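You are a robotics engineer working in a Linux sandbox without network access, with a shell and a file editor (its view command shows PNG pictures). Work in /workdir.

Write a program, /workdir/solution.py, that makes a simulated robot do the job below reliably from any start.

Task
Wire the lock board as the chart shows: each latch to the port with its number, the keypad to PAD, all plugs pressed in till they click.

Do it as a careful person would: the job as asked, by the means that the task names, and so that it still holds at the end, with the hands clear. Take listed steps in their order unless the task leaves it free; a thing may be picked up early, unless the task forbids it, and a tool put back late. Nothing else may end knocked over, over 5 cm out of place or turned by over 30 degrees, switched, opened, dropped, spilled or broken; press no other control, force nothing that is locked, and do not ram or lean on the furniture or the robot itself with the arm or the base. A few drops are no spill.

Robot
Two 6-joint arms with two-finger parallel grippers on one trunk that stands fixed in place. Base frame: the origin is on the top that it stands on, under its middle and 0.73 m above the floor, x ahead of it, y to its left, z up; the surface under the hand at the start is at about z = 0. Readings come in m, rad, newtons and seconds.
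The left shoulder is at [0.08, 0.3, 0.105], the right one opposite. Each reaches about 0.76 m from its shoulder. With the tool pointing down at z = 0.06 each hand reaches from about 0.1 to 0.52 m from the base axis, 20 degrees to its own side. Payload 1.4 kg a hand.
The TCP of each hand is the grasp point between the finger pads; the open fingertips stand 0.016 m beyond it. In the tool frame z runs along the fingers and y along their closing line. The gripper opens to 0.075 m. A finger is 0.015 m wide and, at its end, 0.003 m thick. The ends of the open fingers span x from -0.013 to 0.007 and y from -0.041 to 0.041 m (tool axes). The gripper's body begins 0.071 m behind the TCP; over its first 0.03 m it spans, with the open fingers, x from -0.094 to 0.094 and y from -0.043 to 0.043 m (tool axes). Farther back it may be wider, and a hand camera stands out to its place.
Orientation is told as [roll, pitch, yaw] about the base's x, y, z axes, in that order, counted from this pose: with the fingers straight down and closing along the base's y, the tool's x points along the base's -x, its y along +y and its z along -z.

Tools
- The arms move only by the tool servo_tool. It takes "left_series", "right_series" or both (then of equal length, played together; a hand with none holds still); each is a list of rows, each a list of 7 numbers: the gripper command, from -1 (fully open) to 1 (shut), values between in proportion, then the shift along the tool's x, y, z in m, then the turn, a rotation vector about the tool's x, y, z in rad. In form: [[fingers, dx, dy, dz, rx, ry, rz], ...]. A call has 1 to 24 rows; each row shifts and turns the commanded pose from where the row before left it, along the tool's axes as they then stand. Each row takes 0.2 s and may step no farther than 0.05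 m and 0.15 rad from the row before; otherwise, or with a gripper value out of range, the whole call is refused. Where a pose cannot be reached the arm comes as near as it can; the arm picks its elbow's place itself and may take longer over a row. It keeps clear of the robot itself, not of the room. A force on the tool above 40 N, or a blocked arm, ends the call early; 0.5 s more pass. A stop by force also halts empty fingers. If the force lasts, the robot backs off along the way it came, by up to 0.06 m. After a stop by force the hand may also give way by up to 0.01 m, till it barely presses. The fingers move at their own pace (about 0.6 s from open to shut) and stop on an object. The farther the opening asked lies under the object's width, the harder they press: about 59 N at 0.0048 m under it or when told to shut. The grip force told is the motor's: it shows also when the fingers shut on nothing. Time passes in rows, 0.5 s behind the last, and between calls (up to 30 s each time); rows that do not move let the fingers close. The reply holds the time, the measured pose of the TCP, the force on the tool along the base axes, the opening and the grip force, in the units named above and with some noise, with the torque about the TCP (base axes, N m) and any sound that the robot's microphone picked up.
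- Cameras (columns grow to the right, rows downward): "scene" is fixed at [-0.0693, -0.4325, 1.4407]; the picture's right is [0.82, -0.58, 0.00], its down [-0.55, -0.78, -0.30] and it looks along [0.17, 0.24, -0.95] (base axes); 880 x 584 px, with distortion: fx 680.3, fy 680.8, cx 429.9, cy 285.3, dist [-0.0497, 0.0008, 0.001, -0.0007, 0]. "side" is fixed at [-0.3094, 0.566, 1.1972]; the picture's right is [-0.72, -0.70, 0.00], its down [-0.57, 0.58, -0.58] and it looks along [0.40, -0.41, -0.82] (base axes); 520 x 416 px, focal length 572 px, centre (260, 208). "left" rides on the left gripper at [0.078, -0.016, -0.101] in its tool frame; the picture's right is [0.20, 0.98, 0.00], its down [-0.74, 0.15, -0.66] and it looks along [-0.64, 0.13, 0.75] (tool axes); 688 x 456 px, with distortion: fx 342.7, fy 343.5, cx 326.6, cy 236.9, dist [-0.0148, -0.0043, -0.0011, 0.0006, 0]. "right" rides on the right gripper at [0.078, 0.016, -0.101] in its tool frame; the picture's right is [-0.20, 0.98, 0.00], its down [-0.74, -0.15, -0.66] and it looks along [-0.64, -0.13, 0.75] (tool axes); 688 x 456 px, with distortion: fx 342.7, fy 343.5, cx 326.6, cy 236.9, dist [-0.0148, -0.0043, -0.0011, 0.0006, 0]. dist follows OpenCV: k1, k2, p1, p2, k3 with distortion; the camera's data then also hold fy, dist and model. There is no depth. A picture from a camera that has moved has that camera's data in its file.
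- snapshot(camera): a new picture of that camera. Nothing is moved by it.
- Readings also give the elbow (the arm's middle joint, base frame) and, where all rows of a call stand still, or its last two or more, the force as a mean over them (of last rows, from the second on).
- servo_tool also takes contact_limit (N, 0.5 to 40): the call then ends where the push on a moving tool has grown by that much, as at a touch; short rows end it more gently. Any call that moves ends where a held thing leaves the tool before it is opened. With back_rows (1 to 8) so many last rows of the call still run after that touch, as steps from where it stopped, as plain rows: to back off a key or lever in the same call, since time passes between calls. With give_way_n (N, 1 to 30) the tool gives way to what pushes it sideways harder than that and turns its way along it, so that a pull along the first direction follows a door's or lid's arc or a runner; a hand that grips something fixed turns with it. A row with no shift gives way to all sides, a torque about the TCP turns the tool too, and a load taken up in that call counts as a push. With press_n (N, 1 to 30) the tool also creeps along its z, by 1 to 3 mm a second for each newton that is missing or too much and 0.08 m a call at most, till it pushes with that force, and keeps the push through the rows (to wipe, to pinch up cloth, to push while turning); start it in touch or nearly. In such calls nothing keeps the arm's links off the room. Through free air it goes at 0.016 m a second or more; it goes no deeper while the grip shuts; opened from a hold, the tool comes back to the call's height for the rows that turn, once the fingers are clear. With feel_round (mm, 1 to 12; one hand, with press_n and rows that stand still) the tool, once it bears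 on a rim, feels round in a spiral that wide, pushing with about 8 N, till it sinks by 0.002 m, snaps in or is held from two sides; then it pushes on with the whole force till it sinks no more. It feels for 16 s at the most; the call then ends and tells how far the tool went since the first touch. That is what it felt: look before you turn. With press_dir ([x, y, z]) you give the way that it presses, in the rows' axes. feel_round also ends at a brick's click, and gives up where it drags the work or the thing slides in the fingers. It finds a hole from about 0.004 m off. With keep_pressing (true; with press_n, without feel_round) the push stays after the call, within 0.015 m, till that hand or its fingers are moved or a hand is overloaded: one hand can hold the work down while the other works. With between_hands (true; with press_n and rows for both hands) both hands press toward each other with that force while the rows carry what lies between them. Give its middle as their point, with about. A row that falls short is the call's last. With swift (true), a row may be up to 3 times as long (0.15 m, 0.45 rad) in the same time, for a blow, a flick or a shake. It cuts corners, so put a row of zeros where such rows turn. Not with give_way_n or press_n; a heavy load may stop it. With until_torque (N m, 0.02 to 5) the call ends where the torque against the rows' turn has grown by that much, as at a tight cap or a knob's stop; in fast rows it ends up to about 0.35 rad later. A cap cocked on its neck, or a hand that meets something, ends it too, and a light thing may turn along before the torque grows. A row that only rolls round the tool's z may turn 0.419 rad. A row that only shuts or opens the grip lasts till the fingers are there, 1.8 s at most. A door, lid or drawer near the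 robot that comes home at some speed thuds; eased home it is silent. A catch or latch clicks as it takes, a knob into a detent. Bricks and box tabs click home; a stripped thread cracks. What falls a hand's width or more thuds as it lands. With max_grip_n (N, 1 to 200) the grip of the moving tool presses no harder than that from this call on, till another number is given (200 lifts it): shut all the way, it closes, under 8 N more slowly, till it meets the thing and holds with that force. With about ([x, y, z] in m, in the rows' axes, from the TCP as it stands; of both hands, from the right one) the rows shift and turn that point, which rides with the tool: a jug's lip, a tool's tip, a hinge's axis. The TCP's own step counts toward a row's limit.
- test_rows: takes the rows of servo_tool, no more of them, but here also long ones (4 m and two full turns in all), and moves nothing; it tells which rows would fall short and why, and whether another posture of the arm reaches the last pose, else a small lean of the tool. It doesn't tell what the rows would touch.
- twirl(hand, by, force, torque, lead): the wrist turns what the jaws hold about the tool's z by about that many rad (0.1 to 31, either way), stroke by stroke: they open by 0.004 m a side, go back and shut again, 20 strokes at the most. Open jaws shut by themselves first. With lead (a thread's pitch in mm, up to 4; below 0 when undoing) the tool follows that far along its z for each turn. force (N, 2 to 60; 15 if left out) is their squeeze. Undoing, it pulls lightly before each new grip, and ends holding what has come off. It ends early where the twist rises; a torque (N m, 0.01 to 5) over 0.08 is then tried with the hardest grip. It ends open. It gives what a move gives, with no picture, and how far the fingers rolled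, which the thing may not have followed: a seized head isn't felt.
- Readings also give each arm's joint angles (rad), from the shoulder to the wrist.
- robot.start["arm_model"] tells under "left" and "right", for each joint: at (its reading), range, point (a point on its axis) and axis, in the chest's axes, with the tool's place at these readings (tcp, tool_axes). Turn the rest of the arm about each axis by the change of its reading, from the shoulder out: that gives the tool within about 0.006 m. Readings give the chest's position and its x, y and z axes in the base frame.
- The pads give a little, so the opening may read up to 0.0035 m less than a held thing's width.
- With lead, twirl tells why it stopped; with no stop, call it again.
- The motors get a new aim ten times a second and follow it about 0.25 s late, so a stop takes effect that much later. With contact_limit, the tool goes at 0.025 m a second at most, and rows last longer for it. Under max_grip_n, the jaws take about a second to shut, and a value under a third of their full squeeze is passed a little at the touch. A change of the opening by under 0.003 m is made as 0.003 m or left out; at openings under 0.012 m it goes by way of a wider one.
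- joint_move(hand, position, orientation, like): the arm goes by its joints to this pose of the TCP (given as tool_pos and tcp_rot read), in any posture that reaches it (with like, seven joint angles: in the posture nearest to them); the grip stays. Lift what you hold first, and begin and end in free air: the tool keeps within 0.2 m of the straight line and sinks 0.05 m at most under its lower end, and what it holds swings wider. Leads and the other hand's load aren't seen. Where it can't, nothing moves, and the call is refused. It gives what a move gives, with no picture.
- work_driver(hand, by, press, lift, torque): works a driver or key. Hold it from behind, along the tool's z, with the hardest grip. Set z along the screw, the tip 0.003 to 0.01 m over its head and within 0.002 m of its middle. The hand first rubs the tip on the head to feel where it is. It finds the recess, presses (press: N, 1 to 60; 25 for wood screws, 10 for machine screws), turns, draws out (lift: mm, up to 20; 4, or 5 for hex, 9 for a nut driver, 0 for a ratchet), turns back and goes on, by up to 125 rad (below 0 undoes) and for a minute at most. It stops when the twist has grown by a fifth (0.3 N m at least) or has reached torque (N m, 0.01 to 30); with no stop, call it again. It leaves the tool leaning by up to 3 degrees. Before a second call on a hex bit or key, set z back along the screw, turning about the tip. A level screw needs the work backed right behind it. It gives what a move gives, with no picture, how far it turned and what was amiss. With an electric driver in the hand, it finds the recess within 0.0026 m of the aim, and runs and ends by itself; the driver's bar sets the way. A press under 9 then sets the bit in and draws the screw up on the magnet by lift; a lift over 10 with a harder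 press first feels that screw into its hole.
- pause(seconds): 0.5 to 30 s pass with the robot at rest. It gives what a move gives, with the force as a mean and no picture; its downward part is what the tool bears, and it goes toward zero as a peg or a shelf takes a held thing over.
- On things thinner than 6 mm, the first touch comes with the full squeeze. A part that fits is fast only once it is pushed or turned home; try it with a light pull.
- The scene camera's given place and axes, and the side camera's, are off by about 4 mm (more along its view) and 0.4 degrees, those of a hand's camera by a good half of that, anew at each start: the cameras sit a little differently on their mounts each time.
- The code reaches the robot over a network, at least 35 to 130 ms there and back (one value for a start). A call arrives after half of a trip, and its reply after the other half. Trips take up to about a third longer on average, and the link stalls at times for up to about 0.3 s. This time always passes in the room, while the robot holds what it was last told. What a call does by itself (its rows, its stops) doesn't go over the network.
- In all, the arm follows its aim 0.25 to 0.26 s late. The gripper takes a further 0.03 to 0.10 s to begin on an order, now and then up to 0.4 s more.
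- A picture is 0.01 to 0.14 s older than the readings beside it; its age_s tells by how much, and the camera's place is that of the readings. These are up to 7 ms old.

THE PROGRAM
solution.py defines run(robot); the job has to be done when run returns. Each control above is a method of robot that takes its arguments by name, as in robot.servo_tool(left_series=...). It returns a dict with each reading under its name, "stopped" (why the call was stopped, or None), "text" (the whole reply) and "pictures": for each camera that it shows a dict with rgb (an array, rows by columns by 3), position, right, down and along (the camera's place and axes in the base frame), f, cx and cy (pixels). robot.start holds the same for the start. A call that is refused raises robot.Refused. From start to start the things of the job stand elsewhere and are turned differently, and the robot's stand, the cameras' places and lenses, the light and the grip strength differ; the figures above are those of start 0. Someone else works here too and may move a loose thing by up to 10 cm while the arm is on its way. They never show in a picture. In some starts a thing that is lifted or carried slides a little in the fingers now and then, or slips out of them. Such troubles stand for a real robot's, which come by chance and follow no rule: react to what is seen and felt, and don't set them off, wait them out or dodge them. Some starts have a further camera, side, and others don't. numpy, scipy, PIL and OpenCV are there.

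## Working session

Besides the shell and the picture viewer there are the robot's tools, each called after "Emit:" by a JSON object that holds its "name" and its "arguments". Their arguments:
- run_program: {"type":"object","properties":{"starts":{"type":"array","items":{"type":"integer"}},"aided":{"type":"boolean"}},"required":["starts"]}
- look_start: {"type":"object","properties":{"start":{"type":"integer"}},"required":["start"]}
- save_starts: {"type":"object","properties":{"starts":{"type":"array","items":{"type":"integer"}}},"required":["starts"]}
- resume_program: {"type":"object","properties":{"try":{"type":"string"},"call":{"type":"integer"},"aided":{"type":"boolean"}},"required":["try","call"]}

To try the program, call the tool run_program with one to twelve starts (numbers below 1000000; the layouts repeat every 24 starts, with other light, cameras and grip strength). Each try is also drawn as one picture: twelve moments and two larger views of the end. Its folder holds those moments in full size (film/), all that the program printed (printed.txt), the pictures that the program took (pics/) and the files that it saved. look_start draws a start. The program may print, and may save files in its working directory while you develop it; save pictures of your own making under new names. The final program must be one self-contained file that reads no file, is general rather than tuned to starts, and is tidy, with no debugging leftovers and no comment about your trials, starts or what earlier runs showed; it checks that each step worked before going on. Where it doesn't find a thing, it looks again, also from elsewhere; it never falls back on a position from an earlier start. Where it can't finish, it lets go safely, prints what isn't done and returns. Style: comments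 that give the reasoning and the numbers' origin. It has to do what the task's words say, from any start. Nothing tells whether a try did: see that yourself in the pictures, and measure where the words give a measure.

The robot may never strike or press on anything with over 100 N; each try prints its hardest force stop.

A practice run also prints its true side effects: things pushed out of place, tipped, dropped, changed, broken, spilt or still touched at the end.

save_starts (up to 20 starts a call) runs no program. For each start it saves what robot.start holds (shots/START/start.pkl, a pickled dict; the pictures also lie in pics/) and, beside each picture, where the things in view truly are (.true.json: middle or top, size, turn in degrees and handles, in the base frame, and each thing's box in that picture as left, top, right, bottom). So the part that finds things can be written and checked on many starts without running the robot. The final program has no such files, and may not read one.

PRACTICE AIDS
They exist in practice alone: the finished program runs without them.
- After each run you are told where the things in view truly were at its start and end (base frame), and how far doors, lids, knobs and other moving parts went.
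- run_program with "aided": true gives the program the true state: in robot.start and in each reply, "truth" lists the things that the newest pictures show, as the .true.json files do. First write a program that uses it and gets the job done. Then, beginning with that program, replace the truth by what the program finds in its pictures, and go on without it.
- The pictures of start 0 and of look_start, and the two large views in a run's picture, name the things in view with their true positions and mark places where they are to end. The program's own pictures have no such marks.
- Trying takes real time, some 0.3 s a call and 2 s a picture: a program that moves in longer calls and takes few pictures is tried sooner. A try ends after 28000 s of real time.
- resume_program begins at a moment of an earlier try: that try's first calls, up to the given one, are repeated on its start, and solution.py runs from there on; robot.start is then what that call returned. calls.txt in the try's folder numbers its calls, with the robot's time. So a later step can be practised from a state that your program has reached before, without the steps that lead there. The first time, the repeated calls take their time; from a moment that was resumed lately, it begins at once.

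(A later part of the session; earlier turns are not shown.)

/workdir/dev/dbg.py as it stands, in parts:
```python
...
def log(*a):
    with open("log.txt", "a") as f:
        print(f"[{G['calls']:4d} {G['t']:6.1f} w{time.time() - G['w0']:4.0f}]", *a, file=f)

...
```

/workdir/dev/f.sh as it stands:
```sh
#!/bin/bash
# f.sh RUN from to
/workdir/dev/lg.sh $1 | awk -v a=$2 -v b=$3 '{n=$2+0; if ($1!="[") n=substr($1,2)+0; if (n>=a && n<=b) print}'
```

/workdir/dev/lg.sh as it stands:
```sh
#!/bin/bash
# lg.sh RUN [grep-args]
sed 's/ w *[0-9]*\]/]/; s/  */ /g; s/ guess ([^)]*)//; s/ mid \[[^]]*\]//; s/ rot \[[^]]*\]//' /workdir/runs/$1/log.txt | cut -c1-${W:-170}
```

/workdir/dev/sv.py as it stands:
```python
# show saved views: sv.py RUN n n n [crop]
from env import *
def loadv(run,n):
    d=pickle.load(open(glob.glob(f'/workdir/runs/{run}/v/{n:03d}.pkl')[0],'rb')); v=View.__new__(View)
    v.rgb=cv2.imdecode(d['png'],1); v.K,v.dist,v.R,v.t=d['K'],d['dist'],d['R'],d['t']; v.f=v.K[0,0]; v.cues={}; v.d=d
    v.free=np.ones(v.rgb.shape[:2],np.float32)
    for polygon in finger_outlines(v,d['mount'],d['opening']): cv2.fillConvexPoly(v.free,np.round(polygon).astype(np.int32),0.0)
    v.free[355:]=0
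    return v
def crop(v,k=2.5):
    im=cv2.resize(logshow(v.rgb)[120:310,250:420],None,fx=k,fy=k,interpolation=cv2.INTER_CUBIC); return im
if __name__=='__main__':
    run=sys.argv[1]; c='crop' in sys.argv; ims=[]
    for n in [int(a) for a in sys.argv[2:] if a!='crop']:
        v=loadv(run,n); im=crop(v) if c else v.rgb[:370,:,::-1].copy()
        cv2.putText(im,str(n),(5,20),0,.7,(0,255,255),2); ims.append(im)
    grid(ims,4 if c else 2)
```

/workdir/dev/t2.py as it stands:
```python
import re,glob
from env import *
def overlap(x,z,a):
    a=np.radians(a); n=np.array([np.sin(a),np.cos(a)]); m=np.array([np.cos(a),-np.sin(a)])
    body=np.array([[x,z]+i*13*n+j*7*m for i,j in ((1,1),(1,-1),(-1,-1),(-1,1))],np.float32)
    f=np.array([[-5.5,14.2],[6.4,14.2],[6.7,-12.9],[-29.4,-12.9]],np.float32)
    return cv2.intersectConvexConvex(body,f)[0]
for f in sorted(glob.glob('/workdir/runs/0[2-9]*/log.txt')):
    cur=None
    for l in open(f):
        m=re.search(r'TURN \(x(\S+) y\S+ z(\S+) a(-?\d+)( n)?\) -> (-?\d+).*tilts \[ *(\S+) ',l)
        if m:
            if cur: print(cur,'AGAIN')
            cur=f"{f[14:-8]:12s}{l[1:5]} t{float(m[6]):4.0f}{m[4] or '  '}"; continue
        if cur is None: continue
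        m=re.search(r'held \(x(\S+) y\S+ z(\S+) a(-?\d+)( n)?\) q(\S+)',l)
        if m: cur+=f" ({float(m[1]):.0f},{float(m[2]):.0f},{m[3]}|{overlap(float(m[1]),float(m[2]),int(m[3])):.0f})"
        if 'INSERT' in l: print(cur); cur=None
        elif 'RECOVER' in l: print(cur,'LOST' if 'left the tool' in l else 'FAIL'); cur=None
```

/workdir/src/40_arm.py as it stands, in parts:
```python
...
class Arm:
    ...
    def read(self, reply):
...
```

```bash
cd /workdir; W=130 dev/lg.sh 035_start5 | grep "CONNECT\|RECOVER\|!! .*stopped s\|pop\|LAYOUT\|stands"; echo; W=130 dev/lg.sh 035_start11 | grep "CONNECT\|RECOVER\|!! .*stopped s\|pop\|LAYOUT\|stands"; python3 - <<'E'
import re
s=open('/workdir/dev/t2.py').read().replace("'/workdir/runs/0[2-9]*/log.txt'","'/workdir/runs/'+sys.argv[1]+'*/log.txt'")
open('/workdir/dev/turns.py','w').write(s)
E
cd dev; python3 turns.py 035
```

```text
[ 3 5.9] === CONNECT blue keypad None
[ 49 65.7] === CONNECT blue PAD keypad
[ 53 69.7] LAYOUT keypad PAD
[ 63 88.8] !! servo_tool heard pop stopped None
[ 79 116.4] === CONNECT blue PAD keypad
[ 129 185.9] === CONNECT red latch 2 None
[ 168 244.2] !! servo_tool heard snap stopped stopped in row 4 (left hand): the force on the tool passed its limit at 40 N (the re
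[ 169 244.9] RECOVER <run_path>.Setback: the left arm was stopped: stopped in row 4 (left hand): the force on the tool passed its 
[ 171 248.5] !! servo_tool heard pop stopped None
[ 177 255.4] stands True [-165. -97. 31.] dz 0.6 q0.60
[ 177 255.4] stands True [-82. 0. 31.] dz -0.8 q0.93
[ 177 255.4] === CONNECT red latch 2 None
[ 215 312.9] === CONNECT red port 2 latch 2
[ 248 361.1] === CONNECT red latch 4 None
[ 292 424.9] === CONNECT red port 4 latch 4
[ 334 491.5] === CONNECT red latch 6 None
[ 336 501.4] RECOVER <run_path>.Setback: the plug is no longer where it was
[ 339 504.9] === CONNECT red latch 6 None
[ 379 556.0] === CONNECT red port 6 latch 6
[ 413 600.1] RECOVER <run_path>.Setback: the plug sits badly in the fingers
[ 419 610.4] === CONNECT red port 6 latch 6
[ 446 648.6] RECOVER <run_path>.Setback: the plug sits badly in the fingers
[ 452 659.1] === CONNECT red port 6 latch 6
[ 513 734.7] !! servo_tool heard snap stopped stopped in row 4 (left hand): the force on the tool passed its limit at 40 N (the re
[ 514 735.5] RECOVER <run_path>.Setback: the left arm was stopped: stopped in row 4 (left hand): the force on the tool passed its 
[ 516 740.1] !! servo_tool heard pop stopped None
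[ 522 746.4] stands True [-165. -97. 31.] dz 0.8 q0.47
[ 522 746.4] stands True [-82. 0. 31.] dz -0.6 q0.66
[ 522 746.4] stands True [ 62. -150. 31.] dz 1.3 q0.64
[ 522 746.4] stands True [ 0. 28. 31.] dz 0.6 q0.39
[ 522 746.4] stands True [ -18. -150. 31.] dz -0.0 q0.91
[ 522 746.4] stands False [ 42. -28. 31.] dz 0.3 q0.89
[ 522 746.4] stands True [ -98. -150. 31.] dz -0.4 q0.91
[ 524 748.6] stands True [ 42. -28. 31.] dz 0.3 q0.63
[ 524 748.6] === CONNECT red port 6 latch 6
[ 524 748.6] LAYOUT latch 6 port 6
[ 534 777.2] !! servo_tool heard pop stopped None
[ 550 805.3] === CONNECT red port 6 latch 6
[ 597 869.1] === CONNECT red latch 1 None
[ 638 930.9] === CONNECT red port 1 latch 1
[ 688 999.1] === CONNECT red latch 3 None
[ 726 1049.0] === CONNECT red port 3 latch 3
[ 767 1103.4] === CONNECT red latch 5 None
[ 805 1147.4] === CONNECT red port 5 latch 5
[ 878 1238.1] stands True [-165. -97. 31.] dz -1.2 q0.34
[ 878 1238.1] stands True [-82. 0. 31.] dz -0.7 q0.58
[ 878 1238.1] stands True [ 62. -150. 31.] dz 1.2 q0.70
[ 878 1238.1] stands True [ 0. 28. 31.] dz 0.1 q0.41
[ 878 1238.1] stands True [ -18. -150. 31.] dz -0.0 q0.90
[ 878 1238.1] stands False [ 42. -28. 31.] dz -0.9 q0.47
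[ 878 1238.1] stands True [ -98. -150. 31.] dz -0.5 q0.83
[ 878 1238.1] stands True [-42. -28. 31.] dz -0.2 q0.61
[ 878 1238.1] stands True [ 62. 150. 31.] dz -0.6 q0.79
[ 878 1238.1] stands True [42. 28. 31.] dz 0.5 q0.33
[ 878 1238.1] stands True [-18. 150. 31.] dz -0.5 q0.74
[ 878 1238.1] stands True [-42. 28. 31.] dz -0.1 q0.60
[ 878 1238.1] stands False [-98. 150. 31.] dz 0.0 q0.00
[ 878 1238.1] stands True [ 0. -28. 31.] dz -0.4 q0.45
[ 880 1240.3] stands True [ 42. -28. 31.] dz 0.1 q0.64
[ 880 1240.3] stands False [-98. 150. 31.] dz 0.0 q0.00
[ 882 1245.4] stands True [-98. 150. 31.] dz -1.7 q0.57

[ 3 5.6] === CONNECT blue keypad None
[ 44 60.9] === CONNECT blue PAD keypad
[ 52 79.4] LAYOUT keypad PAD
[ 62 101.2] !! servo_tool heard pop stopped None
[ 87 141.3] !! servo_tool heard None stopped stopped in row 4 (left hand): the force on the tool passed its limit at 40 N (the rea
[ 88 142.1] RECOVER <run_path>.Setback: the left arm was stopped: stopped in row 4 (left hand): the force on the tool passed its l
[ 94 148.5] === CONNECT blue keypad None
[ 99 162.1] RECOVER <run_path>.Setback: the plug is no longer where it was
[ 100 163.2] === CONNECT blue keypad None
[ 144 217.5] !! servo_tool heard None stopped stopped in row 4 (right hand): the held thing left the tool; the commanded pose is n
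[ 145 218.3] RECOVER <run_path>.Setback: the right arm was stopped: stopped in row 4 (right hand): the held thing left the tool; t
[ 148 221.9] === CONNECT blue keypad None
[ 186 271.1] === CONNECT blue PAD keypad
[ 240 344.1] === CONNECT red latch 2 None
[ 283 402.1] === CONNECT red port 2 latch 2
[ 335 467.0] === CONNECT red latch 4 None
[ 371 513.2] === CONNECT red port 4 latch 4
[ 415 573.8] === CONNECT red latch 6 None
[ 455 631.0] === CONNECT red port 6 latch 6
[ 467 655.9] LAYOUT latch 6 port 6
[ 478 679.4] !! servo_tool heard pop stopped None
[ 494 707.4] === CONNECT red port 6 latch 6
[ 551 796.4] !! servo_tool heard pop stopped None
[ 566 815.0] stands False [-165. -97. 31.] dz 0.0 q0.00
[ 566 815.0] stands True [-82. 0. 31.] dz 0.9 q0.34
[ 566 815.0] stands True [ 62. -150. 31.] dz -0.4 q0.87
[ 566 815.0] stands True [ 0. 28. 31.] dz 0.1 q0.45
[ 566 815.0] stands True [ -18. -150. 31.] dz -0.7 q0.73
[ 566 815.0] stands True [ 42. -28. 31.] dz -0.1 q0.66
[ 566 815.0] stands True [ -98. -150. 31.] dz 0.2 q0.86
[ 566 815.0] stands False [-42. -28. 31.] dz 0.2 q0.65
[ 569 821.9] stands False [-165. -97. 31.] dz 0.0 q0.00
[ 569 821.9] stands False [-42. -28. 31.] dz 0.0 q0.00
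[ 571 826.7] stands False [-165. -97. 31.] dz -6.0 q0.14
[ 571 826.7] stands False [-42. -28. 31.] dz 0.3 q0.46
[ 573 829.0] stands False [-42. -28. 31.] dz 0.1 q0.38
[ 576 835.9] stands False [-42. -28. 31.] dz 5.5 q0.56
[ 578 837.5] stands False [-42. -28. 31.] dz 1.5 q0.55
[ 578 837.5] === CONNECT blue keypad PAD
[ 582 843.8] LAYOUT PAD keypad
[ 593 878.1] !! servo_tool heard pop stopped None
[ 598 887.6] RECOVER <run_path>.Setback: the plug can't be pushed in as it is held
[ 604 896.5] === CONNECT red port 6 latch 6
[ 624 937.8] !! servo_tool heard pop stopped None
[ 638 955.7] stands True [ 62. -150. 31.] dz -1.1 q0.53
[ 638 955.7] stands False [ 0. 28. 31.] dz 0.3 q0.82
[ 638 955.7] stands True [ -18. -150. 31.] dz -0.4 q0.96
[ 638 955.7] stands True [ 42. -28. 31.] dz -0.3 q0.87
[ 638 955.7] stands False [ -98. -150. 31.] dz 0.0 q0.00
[ 638 955.7] stands True [-42. -28. 31.] dz 0.1 q0.81
[ 640 960.6] stands False [ 0. 28. 31.] dz 4.4 q0.79
[ 640 960.6] stands True [ -98. -150. 31.] dz -0.3 q0.55
[ 642 962.3] stands True [ 0. 28. 31.] dz -0.2 q0.48
[ 642 962.3] === CONNECT blue PAD None
[ 644 966.3] RECOVER <run_path>.Setback: the plug is no longer where it was
[ 645 967.8] === CONNECT blue PAD None
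[ 659 993.1] RECOVER <run_path>.Setback: the fingers hold no plug by its body
[ 665 999.5] === CONNECT blue keypad None
[ 711 1062.0] === CONNECT blue PAD keypad
[ 724 1089.5] LAYOUT keypad PAD
[ 744 1119.8] !! servo_tool heard None stopped stopped in row 6 (left hand): the force on the tool passed its limit at 40 N (the r
[ 745 1120.6] RECOVER <run_path>.Setback: the left arm was stopped: stopped in row 6 (left hand): the force on the tool passed its
[ 751 1126.8] === CONNECT blue keypad None
[ 801 1205.0] !! servo_tool heard pop stopped None
[ 821 1231.6] RECOVER (last) <run_path>.Setback: the plug does not click into keypad
035_start11   18 t -24   (3,11,74|180) (1,12,57|171) (-3,14,28|157) (-5,14,11|155)
035_start11  110 t -46 n (4,6,97|214) (3,9,74|213) (0,11,56|190) (-3,14,48|141) (-7,16,38|76) (-14,17,33|3) (-15,18,30|0) LOST
035_start11  159 t  12 n (-3,12,-64|161) (-3,12,-63|158) (0,17,-49|82) (5,13,-19|109) (10,11,10|71)
035_start11  199 t -29 n (3,7,81|222) (2,8,67|230) (-0,10,49|214) (-3,11,36|203) (-4,12,30|179)
035_start11  255 t -23   (3,10,74|190) (0,13,57|163) (-2,13,43|154) (-9,16,13|86)
035_start11  298 t -23   (3,5,75|238) (1,7,62|253) (0,7,51|263) (-0,8,49|265) (-4,10,37|226) (-8,10,24|174)
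035_start11  344 t -13   (-1,11,65|186) (-2,12,55|170) (-6,13,35|136) (-12,13,14|90)
035_start11  385 t -22   (4,10,72|184) (1,14,56|148) (-3,16,43|110) (-8,17,29|55)
035_start11  424 t -24   (1,10,73|208) (-1,11,63|188) (-4,13,42|150) (-7,14,29|107)
035_start11  517 t -30   (4,6,76|222) (4,5,85|217) (3,8,60|225) (3,6,101|217) (-0,13,54|156) (-10,18,28|37)
035_start11  677 t  21 n (-5,9,-72|213) (-2,14,-38|147) (-2,14,-38|146) (-2,15,-36|134) (-2,15,-36|138) (1,10,-33|185) (1,9,-36|196) (6,7,1|139)
035_start11  764 t -27   (15,9,87|61) (12,14,63|68) (6,20,29|70) (2,22,13|59)
035_start5    16 t -20   (2,11,65|185) (1,12,56|183) (-0,13,50|173) (-4,14,34|147) (-8,14,21|114)
035_start5    97 t  34   (-6,11,-87|176) (-4,13,-60|153) (-1,14,-38|139) (4,13,-16|118) (7,12,-3|101)
035_start5   142 t -34   (2,10,87|191) (0,12,74|171) (-4,13,36|163) (-4,13,34|155) (-5,14,27|140)
035_start5   188 t -26   (2,7,78|233) (-0,10,66|208) (-2,12,47|188) (-5,12,24|180)
035_start5   229 t -24 n (4,21,74|26) (-4,25,38|7)
035_start5   259 t -30   (0,11,56|190) (-1,12,51|191) (-2,12,50|171) (-5,14,37|128)
035_start5   312 t -20 n (6,22,64|27) (0,25,39|16) (-5,26,17|9)
035_start5   349 t -43   (3,9,96|183) (3,9,97|185) (1,12,74|156) (-2,14,55|130) (-4,16,45|92) (-9,16,23|61)
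035_start5   392 t  23   (-5,12,-74|167) (-4,13,-64|156) (-1,17,-37|105) (4,14,-20|111) (10,10,13|65) (11,9,12|59) FAIL
035_start5   432 t  24   (-5,11,-76|177) (-4,13,-65|147) (-2,15,-52|118) (-2,19,-40|82) FAIL
035_start5   466 t  13   (-1,12,-65|143) (2,16,-32|93) (2,15,-34|104) (2,15,-37|106) (2,13,-42|117) (2,13,-43|120) (6,6,-7|145) (2,10,-65|161) AGAIN
035_start5   490 t  14   (1,11,-67|141) (1,12,-66|133) (5,10,-34|115) (9,8,0|84)
035_start5   563 t -10 n (-1,10,-34|204) (1,8,-33|212) (3,9,-9|173) (5,10,22|178)
035_start5   611 t -25   (2,12,76|166) (-0,13,63|148) (-0,13,63|148) (-3,14,43|128) (-7,16,32|78)
035_start5   658 t -46 n (6,10,98|136) (3,16,71|102) (-1,18,41|79) (-3,19,30|71)
035_start5   697 t -26   (1,11,76|174) (-1,12,67|160) (-4,14,46|132) (-7,14,17|118)
035_start5   740 t -34   (4,10,87|167) (1,14,65|136) (-1,16,43|104) (-5,18,26|76)
035_start5   779 t -39 n (3,11,88|163) (1,13,65|159) (-2,15,40|125) (-4,16,27|117)
035_start5   819 t  13 n (-1,12,-65|147) (-0,11,-62|152) (-0,11,-62|152) (-0,11,-62|151) AGAIN
035_start5   840 t  10 n (-0,12,-62|148) (0,11,-59|149) (2,13,-40|115) (6,8,-17|140) (7,6,-13|132) (10,2,8|80)
```

View /workdir/runs/035_start5/film.png

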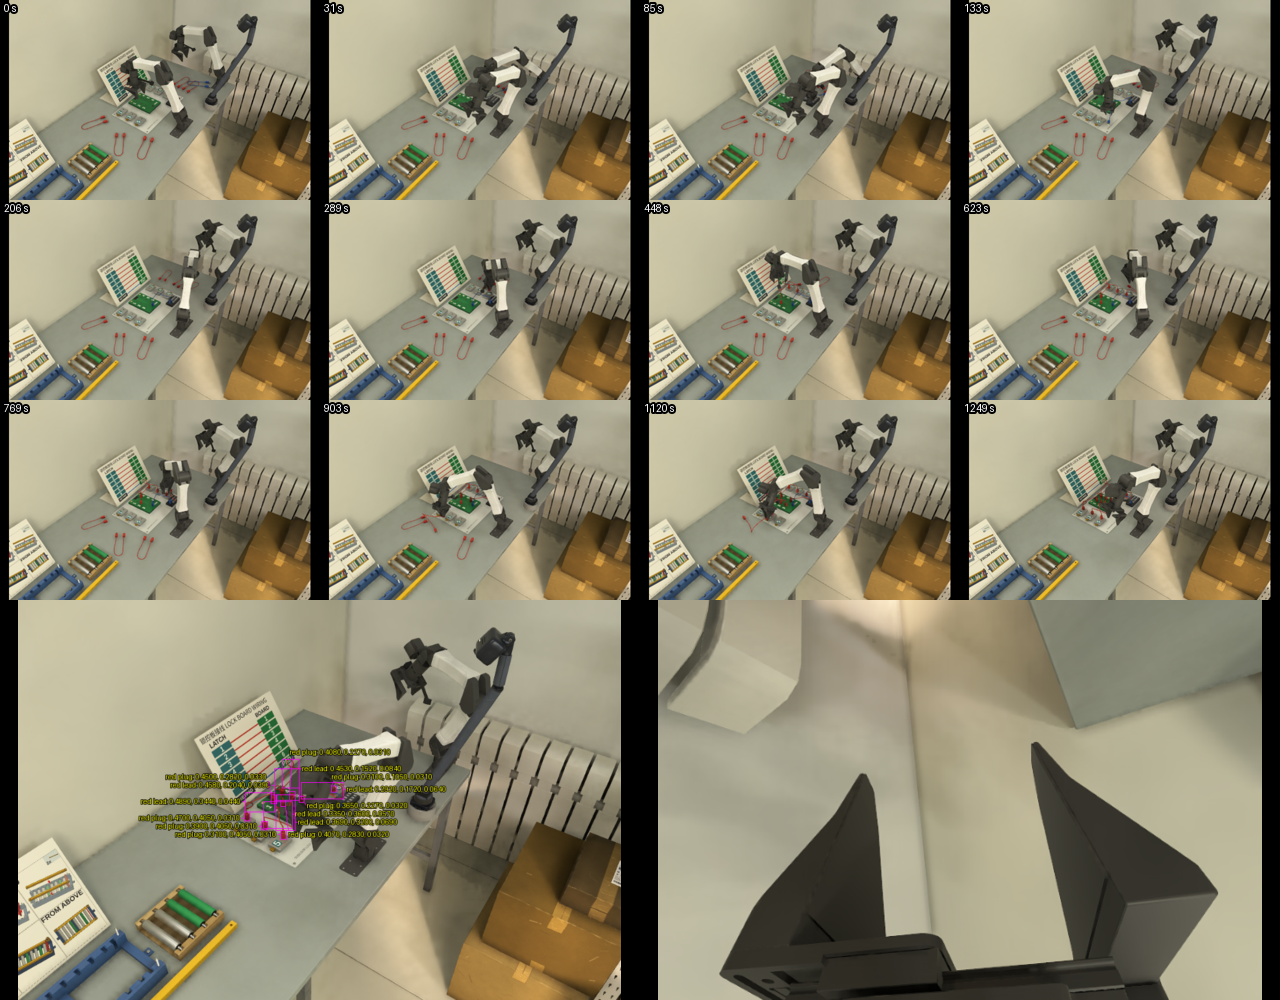

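```bash
cd /workdir; tail -5 src/70_job.py; dev/f.sh 035_start5 160 169; echo; dev/f.sh 035_start5 503 514;  echo; dev/f.sh 035_start11 44 100 | grep -v "hang"
```

```text
                self.attempt(self.connect, *step)
                inspected = False
            else:
                break
        self.attempt(self.rest)
[ 160 233.8] v45 left [ -40.4 -195.2 55.1] f91 t-20 r-1 marks 6 d[-0.7 0.1 -0.4] 
[ 160 233.8] held (x-5.2 y0.3 z13.5 a27) q0.79 open 14.9/5.3 tip [ -40.7 -201.9 22.3] 
[ 161 234.9] INSERT latch 2 (x-5.2 y0.3 z13.5 a27) facing 105
[ 163 236.3] v46 left [ 50.8 -142.4 79.3] f105 t-27 r0 marks 4 d[-1.1 -0.6 1.2] 
[ 163 236.3] held (x-5.1 y0.3 z13.3 a26) q0.94 open 13.9/60.1 tip [ 54.1 -152.7 47.7] 
[ 164 239.4] land [ 53.6 -151.4 16.2] F [ 1.1 -0.3 7. ]
[ 165 239.4] v47 left [ 50.7 -141.8 49.2] f105 t-26 r-0 marks 3 d[ 0.1 -0.3 1.2] TIP [ 53.7 -151.8 17.4]
[ 165 239.4] held (x-5.0 y0.3 z13.2 a26) q0.95 open 13.9/59.7 tip [ 53.7 -151.7 17.5] 
[ 165 239.4] GAUGED (x-4.8 y0.2 z12.6 a26) tip [ 53.5 -151.2 18. ]
[ 166 242.6] land [ 62.3 -149.7 16.3] F [ 1.3 -1.1 6.8]
[ 167 242.6] v48 left [ 59.5 -140.3 47.4] f105 t-26 r-0 marks 0 d[0. 0. 0.] TIP [ 62.3 -149.7 16.3]
[ 168 244.2] !! servo_tool heard snap stopped stopped in row 4 (left hand): the force on the tool passed its limit at 40 N (the readings are from after the stop); the com
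[ 169 244.9] RECOVER <run_path>.Setback: the left arm was stopped: stopped in row 4 (left hand): the force on the tool passed its limit at 40 N (the readings are from aft

[ 503 720.1] bear [5.8 0. 0. ] aim [-96.7 -40. 12.4] got [-88.9 -40.9 13.6] F [ 3.3 -1.9 0.7]
[ 505 721.1] v137 left [-100.4 -40.2 58.8] f-180 t-3 r-0 marks 7 d[ 0.3 0.2 -0.1] 
[ 505 721.1] held (x9.0 y0.2 z8.5 a0) q0.87 open 14.9/4.0 tip [-107.9 -40.3 27.8] 
[ 506 722.3] INSERT port 6 (x9.0 y0.2 z8.5 a0) facing 75
[ 508 726.5] v138 left [-53.1 -36. 78.9] f75 t-0 r-0 marks 11 d[ 0.3 -0.2 0.4] 
[ 508 726.5] held (x8.8 y-0.1 z8.8 a0) q0.90 open 13.9/59.9 tip [-51. -27.6 48. ] 
[ 509 729.8] land [-49.6 -27. 17.7] F [ 2.3 -1.8 12.4]
[ 510 729.8] v139 left [-51.8 -34.7 49.4] f75 t0 r-0 marks 8 d[-0.1 0.8 0.8] TIP [-49.7 -26.1 18.6]
[ 510 729.8] held (x8.7 y0.1 z8.7 a1) q0.82 open 13.9/60.3 tip [-49.5 -25.9 18.7] 
[ 510 729.8] GAUGED (x8.3 y0.2 z9.4 a1) tip [-49.5 -26.3 18. ]
[ 511 733.0] land [-41.8 -27.7 15.8] F [2.1 0.1 6.9]
[ 512 733.0] v140 left [-44.4 -35.2 47.6] f75 t-1 r0 marks 10 d[-0.1 0.2 0.2] TIP [-42. -27.5 16. ]
[ 513 734.7] !! servo_tool heard snap stopped stopped in row 4 (left hand): the force on the tool passed its limit at 40 N (the readings are from after the stop); the com
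[ 514 735.5] RECOVER <run_path>.Setback: the left arm was stopped: stopped in row 4 (left hand): the force on the tool passed its limit at 40 N (the readings are from aft

[ 44 60.9] === CONNECT blue PAD keypad
[ 46 64.2] v14 right [-262.1 -140.3 152.5] f-180 t-16 r0 marks 28 d[-0.6 -2.1 -0.2] 
[ 46 64.2] plugs (0.3s) b[-203.7 -314.2 11.7] hd-105 tl83 y0.8 q0.87
[ 50 74.3] v15 left [-118.4 48.1 159.2] f0 t45 r0 marks 32 d[-3.9 -5.9 -8.2] 
[ 52 79.4] v16 left [-216.7 10.9 204.3] f89 t-31 r1 marks 21 d[-1.7 -2. 1.1] 
[ 52 79.4] plugs (0.4s) b[-204.6 -313. 12.8] hd81 tl104 y0.5 q0.95
[ 52 79.4] trace None steps 48 misfit 1.56 last [-229.1 127. 157. ] zmax 180
[ 52 79.4] END b[-204.6 -313. 12.8] hd81 tl104 y0.5 q0.95
[ 52 79.4] best of 1: inf
[ 52 79.4] LAYOUT keypad PAD
[ 52 79.4] best of 1: 2.6 b[-165. -97. 31.] hd0 tl0 y0.0 q1.00 left [-165. -91.7 39.1] f90 t-25 r0
[ 52 79.4] best of 1: 10.2 b[-260. -30. 9.] hd145 tl90 y0.0 q1.00 left [-258.2 -31.3 17.7] f145 t-5 r0
[ 52 79.4] best of 1: 9.6 b[-260. 30. 9.] hd127 tl90 y0.0 q1.00 left [-258.7 28.2 17.7] f127 t-5 r0
[ 52 79.4] best of 1: 9.3 b[-220. 70. 9.] hd108 tl90 y0.0 q1.00 left [-218.8 66.5 17.2] f108 t5 r0
[ 52 79.4] best of 1: 9.8 b[-200. 10. 9.] hd108 tl90 y0.0 q1.00 left [-199.3 7.9 17.7] f108 t-5 r0
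[ 52 79.4] best of 1: 9.3 b[-160. 50. 9.] hd88 tl90 y0.0 q1.00 left [-160.1 47.8 17.7] f88 t-5 r0
[ 54 88.3] v17 left [-163.9 -66.9 86. ] f90 t-25 r-0 marks 14 d[ 0.4 0. -0.1] 
[ 54 88.3] track b[-165. -97. 31.] hd0 tl0 y0.0 q1.00 
[ 54 88.3] grasp 2.4 [-165. -91.7 39.1] f90 t-25 r0 (x-1.4 y0.0 z9.6 a25) 0.032
[ 56 89.8] v18 left [-163.3 -81.9 52.5] f90 t-25 r-0 marks 10 d[ 3.2 1. -0.1] 
[ 56 89.8] track b[-165. -97. 31.] hd0 tl0 y0.0 q1.00 
[ 62 101.2] !! servo_tool heard pop stopped None
[ 62 101.2] bear [ 0. 0. 10.] aim [-165. -97. 18.] got [-156. -114.6 71.2] F [-2. 4. -3.1]
[ 64 102.0] v19 left [-158. -105.5 102.1] f90 t-32 r4 marks 17 d[-2.4 -0.6 -1.4] 
[ 64 102.0] held (x-1.0 y0.3 z8.7 a34) q0.66 open 14.9/56.8 tip [-155.5 -109.7 70.3] 
[ 67 111.1] cp source [-160. 50. 2.]
[ 67 111.1] INSERT keypad (x-1.0 y0.3 z8.7 a34) facing 90
[ 69 114.2] v20 left [-145.7 -89.8 80.1] f90 t-34 r1 marks 16 d[2.6 0.6 0.8] 
[ 69 114.2] held (x-1.2 y0.3 z9.0 a32) q0.67 open 14.6/56.9 tip [-144.7 -97. 48.4] 
[ 70 117.4] land [-146.6 -96.6 17.8] F [-0.5 2.4 7.1]
[ 71 117.4] v21 left [-146.6 -91. 50.7] f90 t-32 r1 marks 11 d[ 0.8 -0.2 1. ] TIP [-145.8 -96.9 18.7]
[ 71 117.4] held (x-1.3 y0.3 z9.0 a34) q0.59 open 14.7/56.8 tip [-145.7 -95.7 18.8] 
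[ 71 117.4] held (x-1.1 y0.3 z8.7 a36) q0.57 open 14.7/56.8 tip [-145.7 -94.8 19. ] 
[ 71 117.4] GAUGED (x-1.5 y0.4 z10.0 a34) tip [-145.6 -96.4 18. ]
[ 72 120.6] land [-164.2 -97.6 17.8] F [1.3 0.4 8.2]
[ 73 120.6] v22 left [-163.4 -90.6 50. ] f90 t-35 r0 marks 10 d[ 1.2 0.1 -0.2] TIP [-163. -97.5 17.6]
[ 74 123.8] land [-165.5 -96.4 16.7] F [-2.2 6.3 5.7]
[ 75 123.8] v23 left [-166.4 -90.1 49.4] f90 t-34 r0 marks 8 d[-0.4 -0.5 0.3] TIP [-165.9 -96.9 16.9]
[ 76 125.5] bear [ -0. -0. -18.] aim [-165. -97. 9.] got [-166.4 -92.6 7.1] F [ 1.1 3.1 21.8]
[ 77 126.9] bear [ -0. -0. -26.] aim [-165. -97. 9.] got [-168.1 -89.5 -0.7] F [-1.8 5.4 25.6]
[ 80 129.9] v24 left [-164.2 -90.4 62.7] f90 t-35 r0 marks 12 d[-1.3 -0.2 -1.8] 
[ 80 129.9] held (x-1.2 y0.1 z8.8 a31) q0.62 open 14.4/57.1 tip [-164. -97.8 31.1] 
[ 81 133.1] land [-176.6 -96.1 17.6] F [ 1.8 -0.5 6.4]
[ 82 133.1] v25 left [-175.7 -90.2 50.3] f90 t-31 r1 marks 6 d[1.5 0.3 0.8] TIP [-175. -95.8 18.4]
[ 82 133.1] held (x-1.6 y0.3 z9.0 a32) q0.65 open 14.4/57.4 tip [-174.9 -96.2 18.4] 
[ 82 133.1] GAUGED (x-1.7 y0.3 z9.6 a32) tip [-174.8 -96.6 18. ]
[ 83 136.3] land [-164. -96.8 17.1] F [-1.1 5.9 5.5]
[ 84 136.3] v26 left [-163.8 -90.4 50.4] f90 t-32 r0 marks 9 d[0.7 0. 1. ] TIP [-163.4 -96.8 18.1]
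[ 85 139.5] land [-164.8 -95.3 14.8] F [-2.9 6.9 -0.3]
[ 86 139.5] v27 left [-165.7 -89.3 46.8] f90 t-31 r-0 marks 9 d[-0.7 -0.2 -0.3] TIP [-165.4 -95.6 14.5]
[ 87 141.3] !! servo_tool heard None stopped stopped in row 4 (left hand): the force on the tool passed its limit at 40 N (the readings are from after the stop); the comm
[ 88 142.1] RECOVER <run_path>.Setback: the left arm was stopped: stopped in row 4 (left hand): the force on the tool passed its limit at 40 N (the readings are from afte
[ 94 148.5] === CONNECT blue keypad None
[ 96 149.8] v28 left [-171.5 27.3 169.2] f90 t-30 r-0 marks 24 d[-1.7 -0.9 0.3] 
[ 96 149.8] plugs (0.3s) b[-118.7 -32.9 7.3] hd92 tl90 y0.0 q0.88; b[-152.3 -66.3 27.1] hd-88 tl91 y1.0 q0.76
[ 96 149.8] best of 3: 13.0 b[-204.6 -313. 12.8] hd81 tl104 y0.5 q0.95 right [-203. -318.8 19.5] f85 t20 r-18
[ 99 162.1] v29 right [-192.7 -338. 69.3] f85 t20 r-18 marks 0 d[0. 0. 0.] 
[ 99 162.1] plugs (0.0s) 
[ 99 162.1] RECOVER <run_path>.Setback: the plug is no longer where it was
[ 100 163.2] === CONNECT blue keypad None
[ 100 163.2] best of 2: 6.1 b[-152.3 -66.3 27.1] hd-88 tl91 y1.0 q0.76 right [-152.4 -61.3 34.5] f-88 t16 r1
```

```bash
cd /workdir/dev; python3 sv.py 035_start11 18 19 20 23 24 27 11 12 crop; grep -h "held" ../runs/035_start*/log.txt | grep -o "open [0-9.]*/5[0-9]\|open [0-9.]*/6[0-9]" | cut -d/ -f1 | sort | uniq -c | tr '\n' ' '; echo; grep -h "held" ../runs/034_start*/log.txt | grep -o "open [0-9.]*/5[0-9]\|open [0-9.]*/6[0-9]" | cut -d/ -f1 | sort | uniq -c | tr '\n' ' '
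```

```text
      2 open 12.5       2 open 12.7      24 open 12.9       9 open 13.0      11 open 13.1       1 open 13.2       1 open 13.8      71 open 13.9       6 open 14.0       2 open 14.1      11 open 14.2       2 open 14.4       1 open 14.6       2 open 14.7       1 open 14.9 
      6 open 12.8      13 open 13.0       2 open 13.4       2 open 13.6       4 open 13.7      37 open 13.9      16 open 14.0      10 open 14.2 
```

View /workdir/dev/t.png

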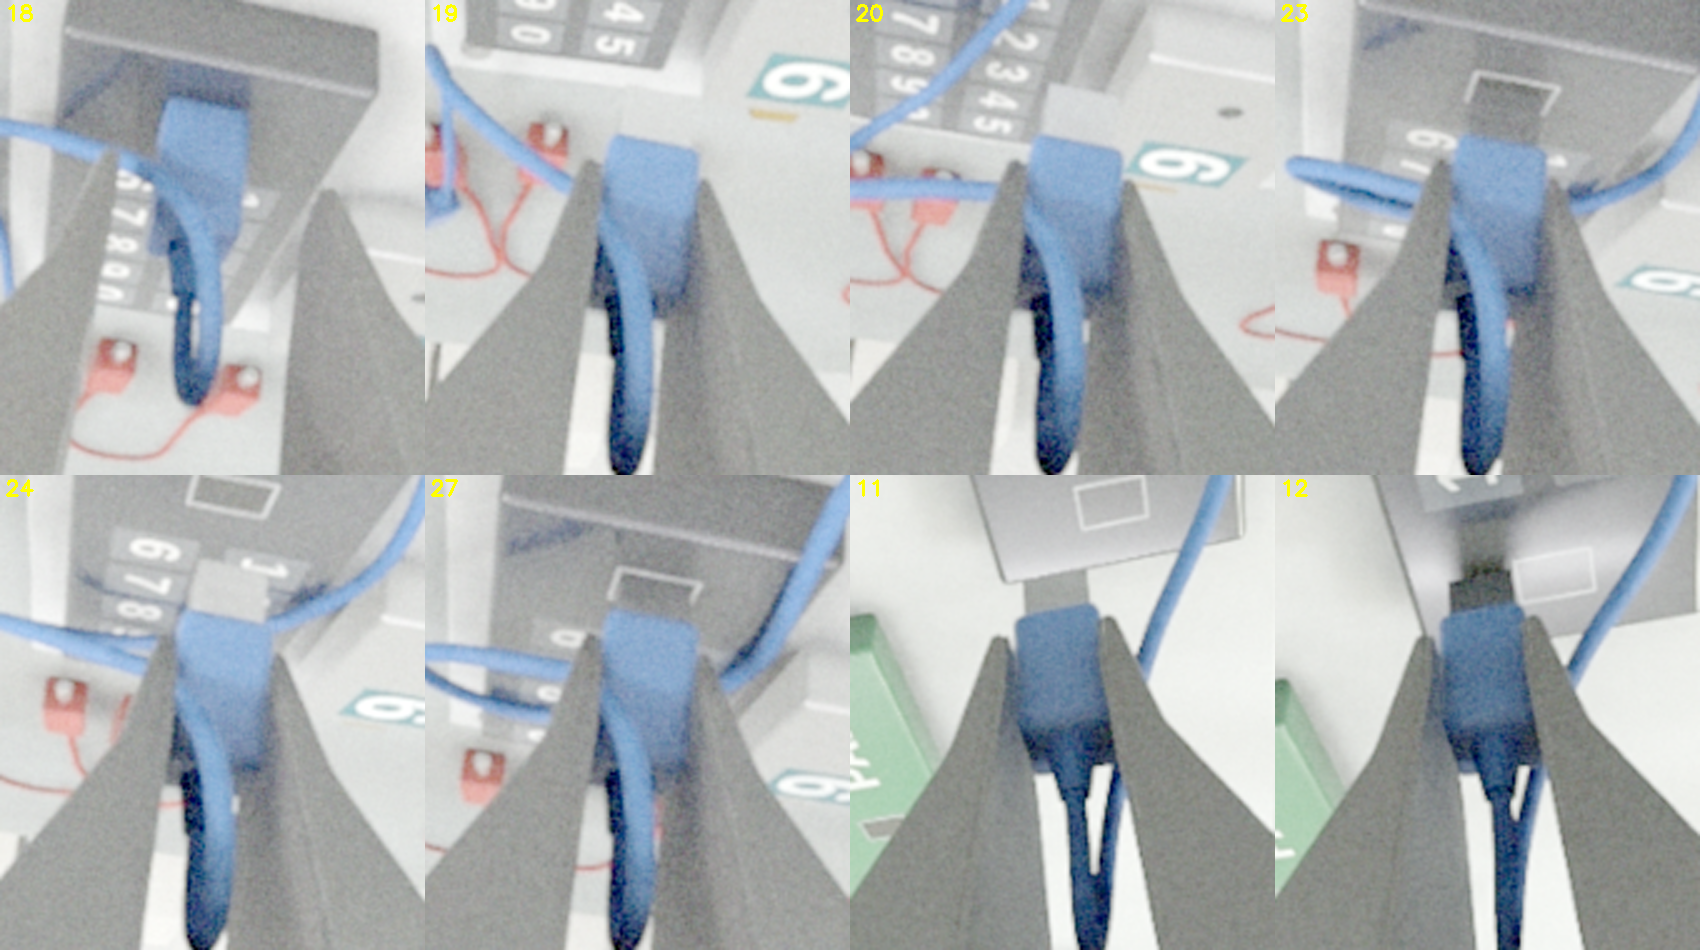

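```bash
cd /workdir; W=140 dev/f.sh 035_start11 455 560 | grep -v "hang\|best of 1: [89]\|best of 1: 1[0-9]\.. r\[-[0-9]*\. "
```

```text
[ 455 631.0] === CONNECT red port 6 latch 6
[ 457 632.7] v126 right [-170.3 -173. 150.3] f150 t-15 r-0 marks 14 d[-0.3 0.1 0.1] 
[ 457 632.7] plugs (0.3s) r[-117.5 -233. 8. ] hd-149 tl90 y0.0 q0.85
[ 459 637.7] v127 right [-164. -234.3 154.8] f29 t30 r-1 marks 11 d[-0.5 0.7 0.5] 
[ 459 637.7] plugs (0.1s) r[-119. -232.5 10.3] hd-138 tl82 y1.0 q0.89
[ 459 637.7] trace None steps 48 misfit 0.83 last [ 107.4 -220.2 3.6] zmax 93
[ 461 642.5] v128 right [-200. -171.9 133.3] f120 t-15 r-2 marks 10 d[ 0.1 -0.6 0.1] 
[ 461 642.5] plugs (0.4s) r[-117.4 -233.5 8. ] hd-152 tl90 y0.0 q0.80
[ 461 642.5] trace None steps 48 misfit 0.76 last [ 143.5 -219.2 11.2] zmax 86
[ 463 646.9] v129 right [ -8.6 -253.3 149.8] f60 t45 r-0 marks 19 d[-0.4 0.8 -0.3] 
[ 463 646.9] plugs (0.0s) 
[ 463 646.9] trace None steps 48 misfit 0.85 last [ 33.6 -28.2 12.7] zmax 98
[ 465 649.8] v130 right [-156.6 -204.6 144.4] f60 t-0 r-0 marks 8 d[-0.4 -0.4 0.3] 
[ 465 649.8] plugs (0.1s) r[-118.8 -232.5 8.8] hd-141 tl89 y1.0 q0.80
[ 465 649.8] trace None steps 48 misfit 0.90 last [ 33.5 -24.1 13. ] zmax 97
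[ 467 655.9] v131 right [-107.1 -134.4 149. ] f-150 t-30 r0 marks 20 d[-0.2 -0.1 0.3] 
[ 467 655.9] plugs (0.7s) r[188.1 43.4 11.1] hd-58 tl81 y0.4 q0.54; r[ 127.6 -132.8 13.1] hd-124 tl69 y0.2 q0.42; r[ 19.1 -142.7 15.1] hd-15
[ 467 655.9] trace None steps 48 misfit 0.80 last [ 82.9 -46.3 55.9] zmax 97
[ 467 655.9] END None
[ 467 655.9] best of 0: inf
[ 467 655.9] LAYOUT latch 6 port 6
[ 467 655.9] best of 1: 1.4 r[ -98. -150. 31.] hd0 tl0 y0.0 q1.00 right [-101.2 -151.8 39.9] f-150 t-15 r0
[ 469 667.5] v132 right [-112.6 -156.4 93.2] f-150 t-15 r0 marks 18 d[0.2 1.8 0.8] 
[ 469 667.5] track r[ -98. -150. 31.] hd0 tl0 y0.0 q1.00 
[ 469 667.5] grasp 1.3 [-101.2 -151.8 39.9] f-150 t-15 r0 (x-1.3 y0.0 z9.5 a15) 0.032
[ 471 669.5] v133 right [-104.6 -155.1 54.6] f-151 t-14 r-0 marks 17 d[ 0.5 -1.2 -0.1] 
[ 471 669.5] track r[ -98. -150. 31.] hd0 tl0 y0.0 q1.00 
[ 478 679.4] !! servo_tool heard pop stopped None
[ 478 679.4] bear [ 0. 0. 10.] aim [ -98. -150. 21.] got [ -83.5 -146.5 38.1] F [-0.8 0.2 -2. ]
[ 480 680.2] v134 right [ -90. -148.5 86. ] f-150 t-19 r-1 marks 19 d[-0.1 0.3 -0. ] 
[ 480 680.2] held (x-1.3 y-0.2 z11.2 a22 n) q0.64 open 13.1/56.5 tip [ -86.5 -147.5 53.9] 
[ 483 690.5] cp source [-240. -50. 2.]
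[ 483 690.5] INSERT latch 6 (x-1.3 y-0.2 z11.2 a22 n) facing 270
[ 485 694.0] v135 right [ -90.1 -152.9 76.7] f-90 t-22 r1 marks 18 d[0. 1.5 0.5] 
[ 485 694.0] held (x-1.3 y-0.3 z11.1 a21 n) q0.76 open 13.1/57.4 tip [ -90.2 -147.3 44.9] 
[ 486 697.3] land [ -88. -149.8 16.2] F [ 2.4 -2.1 9. ]
[ 487 697.3] v136 right [ -88.2 -156.2 48.6] f-91 t-21 r0 marks 16 d[ 0.1 -1.3 0.5] TIP [ -87.9 -151.1 16.7]
[ 487 697.3] held (x-1.0 y-0.3 z10.6 a20 n) q0.76 open 13.1/57.1 tip [ -88. -151.1 17.1] 
[ 487 697.3] GAUGED (x-0.6 y-0.2 z9.4 a20 n) tip [ -88.1 -151.9 18. ]
[ 488 700.6] land [ -98. -150.7 16. ] F [ 0. -1.9 6.5]
[ 489 700.6] v137 right [ -98.1 -154.1 46.6] f-90 t-20 r0 marks 15 d[ 0. 0.2 -0.1] TIP [ -98. -150.5 16. ]
[ 490 702.3] !! servo_tool heard snap stopped None
[ 490 702.3] bear [ -0. -0. -18.] aim [ -98. -150. 9.] got [ -98.8 -151.2 7.3] F [-0.1 -1.2 22.4]
[ 494 707.4] === CONNECT red port 6 latch 6
[ 496 709.0] v138 right [-201.6 -140.9 153.7] f-120 t-15 r0 marks 25 d[-0.3 0.3 0.6] 
[ 496 709.0] plugs (0.4s) r[-181.7 -7.1 13.4] hd-162 tl71 y0.9 q0.80
[ 498 715.0] v139 right [-160.8 -113.7 161.2] f90 t15 r-1 marks 13 d[ 0.1 -1. -0. ] 
[ 498 715.0] plugs (0.0s) 
[ 498 715.0] trace None steps 48 misfit 0.96 last [-69.3 -44.6 117. ] zmax 181
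[ 500 719.6] v140 right [-227.3 -140.6 136. ] f-180 t-15 r-0 marks 20 d[0.1 0.1 0.4] 
[ 500 719.6] plugs (0.5s) r[-180.5 -5.5 10.5] hd-158 tl72 y0.1 q0.81; r[ 221.3 -155.5 8.4] hd177 tl90 y1.0 q0.55; r[ 208.8 -154.2 15.4] hd-6
[ 500 719.6] trace None steps 48 misfit 1.40 last [-46. 20.4 163.8] zmax 180
[ 502 722.8] v141 right [-157.7 -100. 210.3] f-150 t-29 r-0 marks 18 d[-0.9 -0.8 -0.3] 
[ 502 722.8] plugs (0.3s) r[ 123.6 -130.7 20.2] hd-128 tl38 y0.4 q0.46
[ 502 722.8] trace None steps 48 misfit 1.21 last [-35.7 -15.3 112.8] zmax 178
[ 504 726.7] v142 right [-193.6 -139.9 145.8] f-180 t0 r-0 marks 17 d[ 0.7 0.9 -0.4] 
[ 504 726.7] plugs (0.5s) r[-181.7 -6.9 14.1] hd-162 tl65 y0.7 q0.69; r[ -54.5 -159.2 19.5] hd-9 tl42 y0.5 q0.43
[ 504 726.7] trace None steps 48 misfit 0.97 last [-258.3 -74.2 136.6] zmax 181
[ 507 735.2] v143 left [-186.2 12.4 242. ] f90 t-29 r0 marks 14 d[-1.4 -0.3 -0. ] 
[ 507 735.2] plugs (1.4s) r[ 120.2 -180.4 15. ] hd-103 tl118 y0.6 q0.58; r[ 133.5 -217.9 8.2] hd-73 tl90 y0.0 q0.54; r[ 111.1 -113.5 14.6] h
[ 507 735.2] trace r[-180.5 -5.5 10.5] hd-158 tl72 y0.1 q0.81 steps 50 misfit 0.77 last [-161. 3. 17.8] zmax 73
[ 507 735.2] END r[-180.5 -5.5 10.5] hd-158 tl72 y0.1 q0.81
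[ 509 743.1] v144 left [-181.5 -0.6 73. ] f-160 t-3 r-4 marks 12 d[ 1.5 -0.5 0.8] 
[ 509 743.1] track r[-180.7 -5.7 10.8] hd-158 tl76 y0.0 q0.79 
[ 509 743.1] grasp 7.0 [-177.9 -4.8 19.3] f-158 t0 r1 (x2.9 y0.0 z8.5 a75) 0.032
[ 511 745.2] v145 left [-178.2 -2.7 28.9] f-158 t0 r2 marks 0 d[0. 0. 0.] 
[ 511 745.2] track r[-183.1 -5.8 12. ] hd-158 tl77 y0.0 q0.79 
[ 517 751.3] v146 left [-178.7 -3.1 67.2] f-157 t0 r1 marks 9 d[ 3.2 0.6 -1.2] 
[ 517 751.3] held (x3.5 y0.2 z6.5 a74) q0.91 open 14.1/48.8 tip [-201.6 -12.3 54.9] 
[ 517 751.3] cp source [-180.5 -5.5 10.5]
[ 517 751.3] TURN (x3.5 y0.2 z6.5 a74) -> 35 at [-80. -70. 18.] way [0. 1. 0.] tilts [-30. -30.]
[ 519 756.3] v147 left [-88.2 -84.6 53.9] f89 t-29 r-1 marks 10 d[-1.3 -0.2 0.7] 
[ 519 756.3] held (x3.6 y0.0 z6.2 a76) q0.49 open 14.2/48.4 tip [-88.2 -68.2 31.8] 
[ 519 756.3] held (x3.9 y-0.2 z5.3 a85) q0.50 open 14.2/48.4 tip [-88.3 -65.4 35.1] 
[ 523 761.3] bear [0. 4. 0.] aim [-80. -61.5 18.3] got [-81.5 -62. 11. ] F [ 4.2 -11.8 1.5]
[ 525 762.3] v148 left [-81.9 -81.6 52.8] f89 t-30 r-0 marks 12 d[1.7 0.5 1. ] 
[ 525 762.3] held (x2.7 y0.2 z8.4 a60) q0.48 open 14.8/4.9 tip [-81.6 -72.5 25. ] 
[ 525 762.3] held (x3.0 y-0.3 z6.5 a101) q0.47 open 14.8/4.9 tip [-82. -61.6 38.3] 
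[ 529 767.2] bear [0. 4. 0.] aim [-80. -58.6 15.5] got [-80.6 -64.4 9.4] F [ 4.9 -12.3 1.4]
[ 531 768.2] v149 left [-85.4 -73.7 44.1] f89 t-30 r0 marks 11 d[ 0.6 -0.2 -1.2] 
[ 531 768.2] held (x-0.2 y0.1 z13.3 a54) q0.63 open 14.9/4.8 tip [-85.2 -71.7 12.6] 
[ 535 773.1] bear [0. 6.3 0. ] aim [-80. -61.3 12.2] got [-81. -54.9 3.8] F [ 1.6 -6.6 -0.5]
[ 537 774.1] v150 left [-84. -56.5 48.9] f90 t-28 r-1 marks 12 d[ 0.2 -0.1 0.6] 
[ 537 774.1] held (x-9.5 y-0.3 z17.9 a28) q0.66 open 14.8/4.6 tip [-85. -73.6 15.7] 
[ 538 775.8] INSERT port 6 (x-9.5 y-0.3 z17.9 a28) facing 90
[ 540 776.8] v151 left [-76.9 -28.2 77.9] f87 t-30 r-3 marks 12 d[-3.6 -2.7 1.2] 
[ 540 776.8] held (x-10.8 y0.1 z19.9 a31) q0.84 open 13.9/57.1 tip [-79.4 -46.8 43.9] 
[ 541 780.1] land [-73.5 -46.3 15.4] F [-3.6 -3.2 4.9]
[ 542 780.1] v152 left [-72.9 -24.5 51.4] f87 t-32 r-2 marks 4 d[-1.9 0.9 3.3] TIP [-75.4 -44.8 18.4]
[ 542 780.1] held (x-10.7 y0.0 z19.6 a28) q0.49 open 13.9/56.4 tip [-75.5 -45.8 18.7] 
[ 542 780.1] held (x-10.4 y-0.1 z19.2 a27) q0.49 open 13.9/56.4 tip [-75.6 -45.6 18.9] 
[ 542 780.1] GAUGED (x-10.6 y0.1 z20.4 a27) tip [-75.5 -46.4 18. ]
[ 543 783.8] land [-54.4 -35.8 16.3] F [-10.5 0.6 2.3]
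[ 544 783.8] v153 left [-55.1 -16.3 54.5] f89 t-27 r-2 marks 6 d[-2.2 0.1 3.2] TIP [-56.8 -35.3 19.3]
[ 545 786.9] land [-52.9 -34. 18.8] F [-11.3 -0.1 4.1]
[ 546 786.9] v154 left [-52.8 -15.2 54.6] f89 t-27 r-1 marks 8 d[-0.9 -0.2 0.7] TIP [-53.8 -34.1 19.4]
[ 547 790.0] land [-48.2 -30.6 19.5] F [-5.8 -8.2 6. ]
[ 548 790.0] v155 left [-47.6 -11.6 54.8] f89 t-28 r-2 marks 7 d[-0.4 -0.2 0.3] TIP [-48.7 -30.8 19.7]
[ 549 793.2] land [-43.7 -27.2 18.1] F [ -3.1 -10.8 5.4]
[ 550 793.2] v156 left [-43.3 -8.4 53.5] f90 t-27 r-1 marks 7 d[ 0.1 -0. 0.1] TIP [-43.7 -27.1 18.2]
[ 551 796.4] !! servo_tool heard pop stopped None
[ 551 796.4] land [-18.9 -13.1 18.6] F [-0.9 -6.2 8. ]
[ 552 796.4] v157 left [-19.9 3. 53.3] f92 t-26 r3 marks 6 d[ 1.7 -1.5 -1. ] TIP [-17.4 -14.8 17.6]
[ 553 799.5] land [-22. -12.5 17.5] F [-2.5 -0.3 6.5]
[ 554 799.5] v158 left [-23.2 5. 52.5] f91 t-25 r3 marks 5 d[ 1.4 0.2 -0.9] TIP [-20.6 -12.3 16.6]
[ 555 802.7] land [-30.2 -19.7 17.5] F [ 1.6 -2.6 6.7]
[ 556 802.7] v159 left [-29.9 -0.9 52.3] f92 t-27 r2 marks 13 d[ 2. 0.5 -0.7] TIP [-27.8 -19.6 17. ]
[ 557 805.8] land [-41.3 -29.5 15.7] F [ 0.7 -2.1 4. ]
[ 558 805.8] v160 left [-41.6 -10.7 51.4] f90 t-28 r0 marks 13 d[-0. -0.2 0.5] TIP [-41.2 -29.8 16.2]
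[ 559 807.7] bear [ -0. -0. -18.] aim [-42. -28. 9.] got [-46. -29.9 6.7] F [ 1.1 -1.2 22.8]
[ 560 809.1] !! servo_tool heard snap stopped None
[ 560 809.1] bear [ -0. -0. -26.] aim [-42. -28. 9.] got [-46.4 -25.6 -3.3] F [-1.6 2.3 25.1]
```

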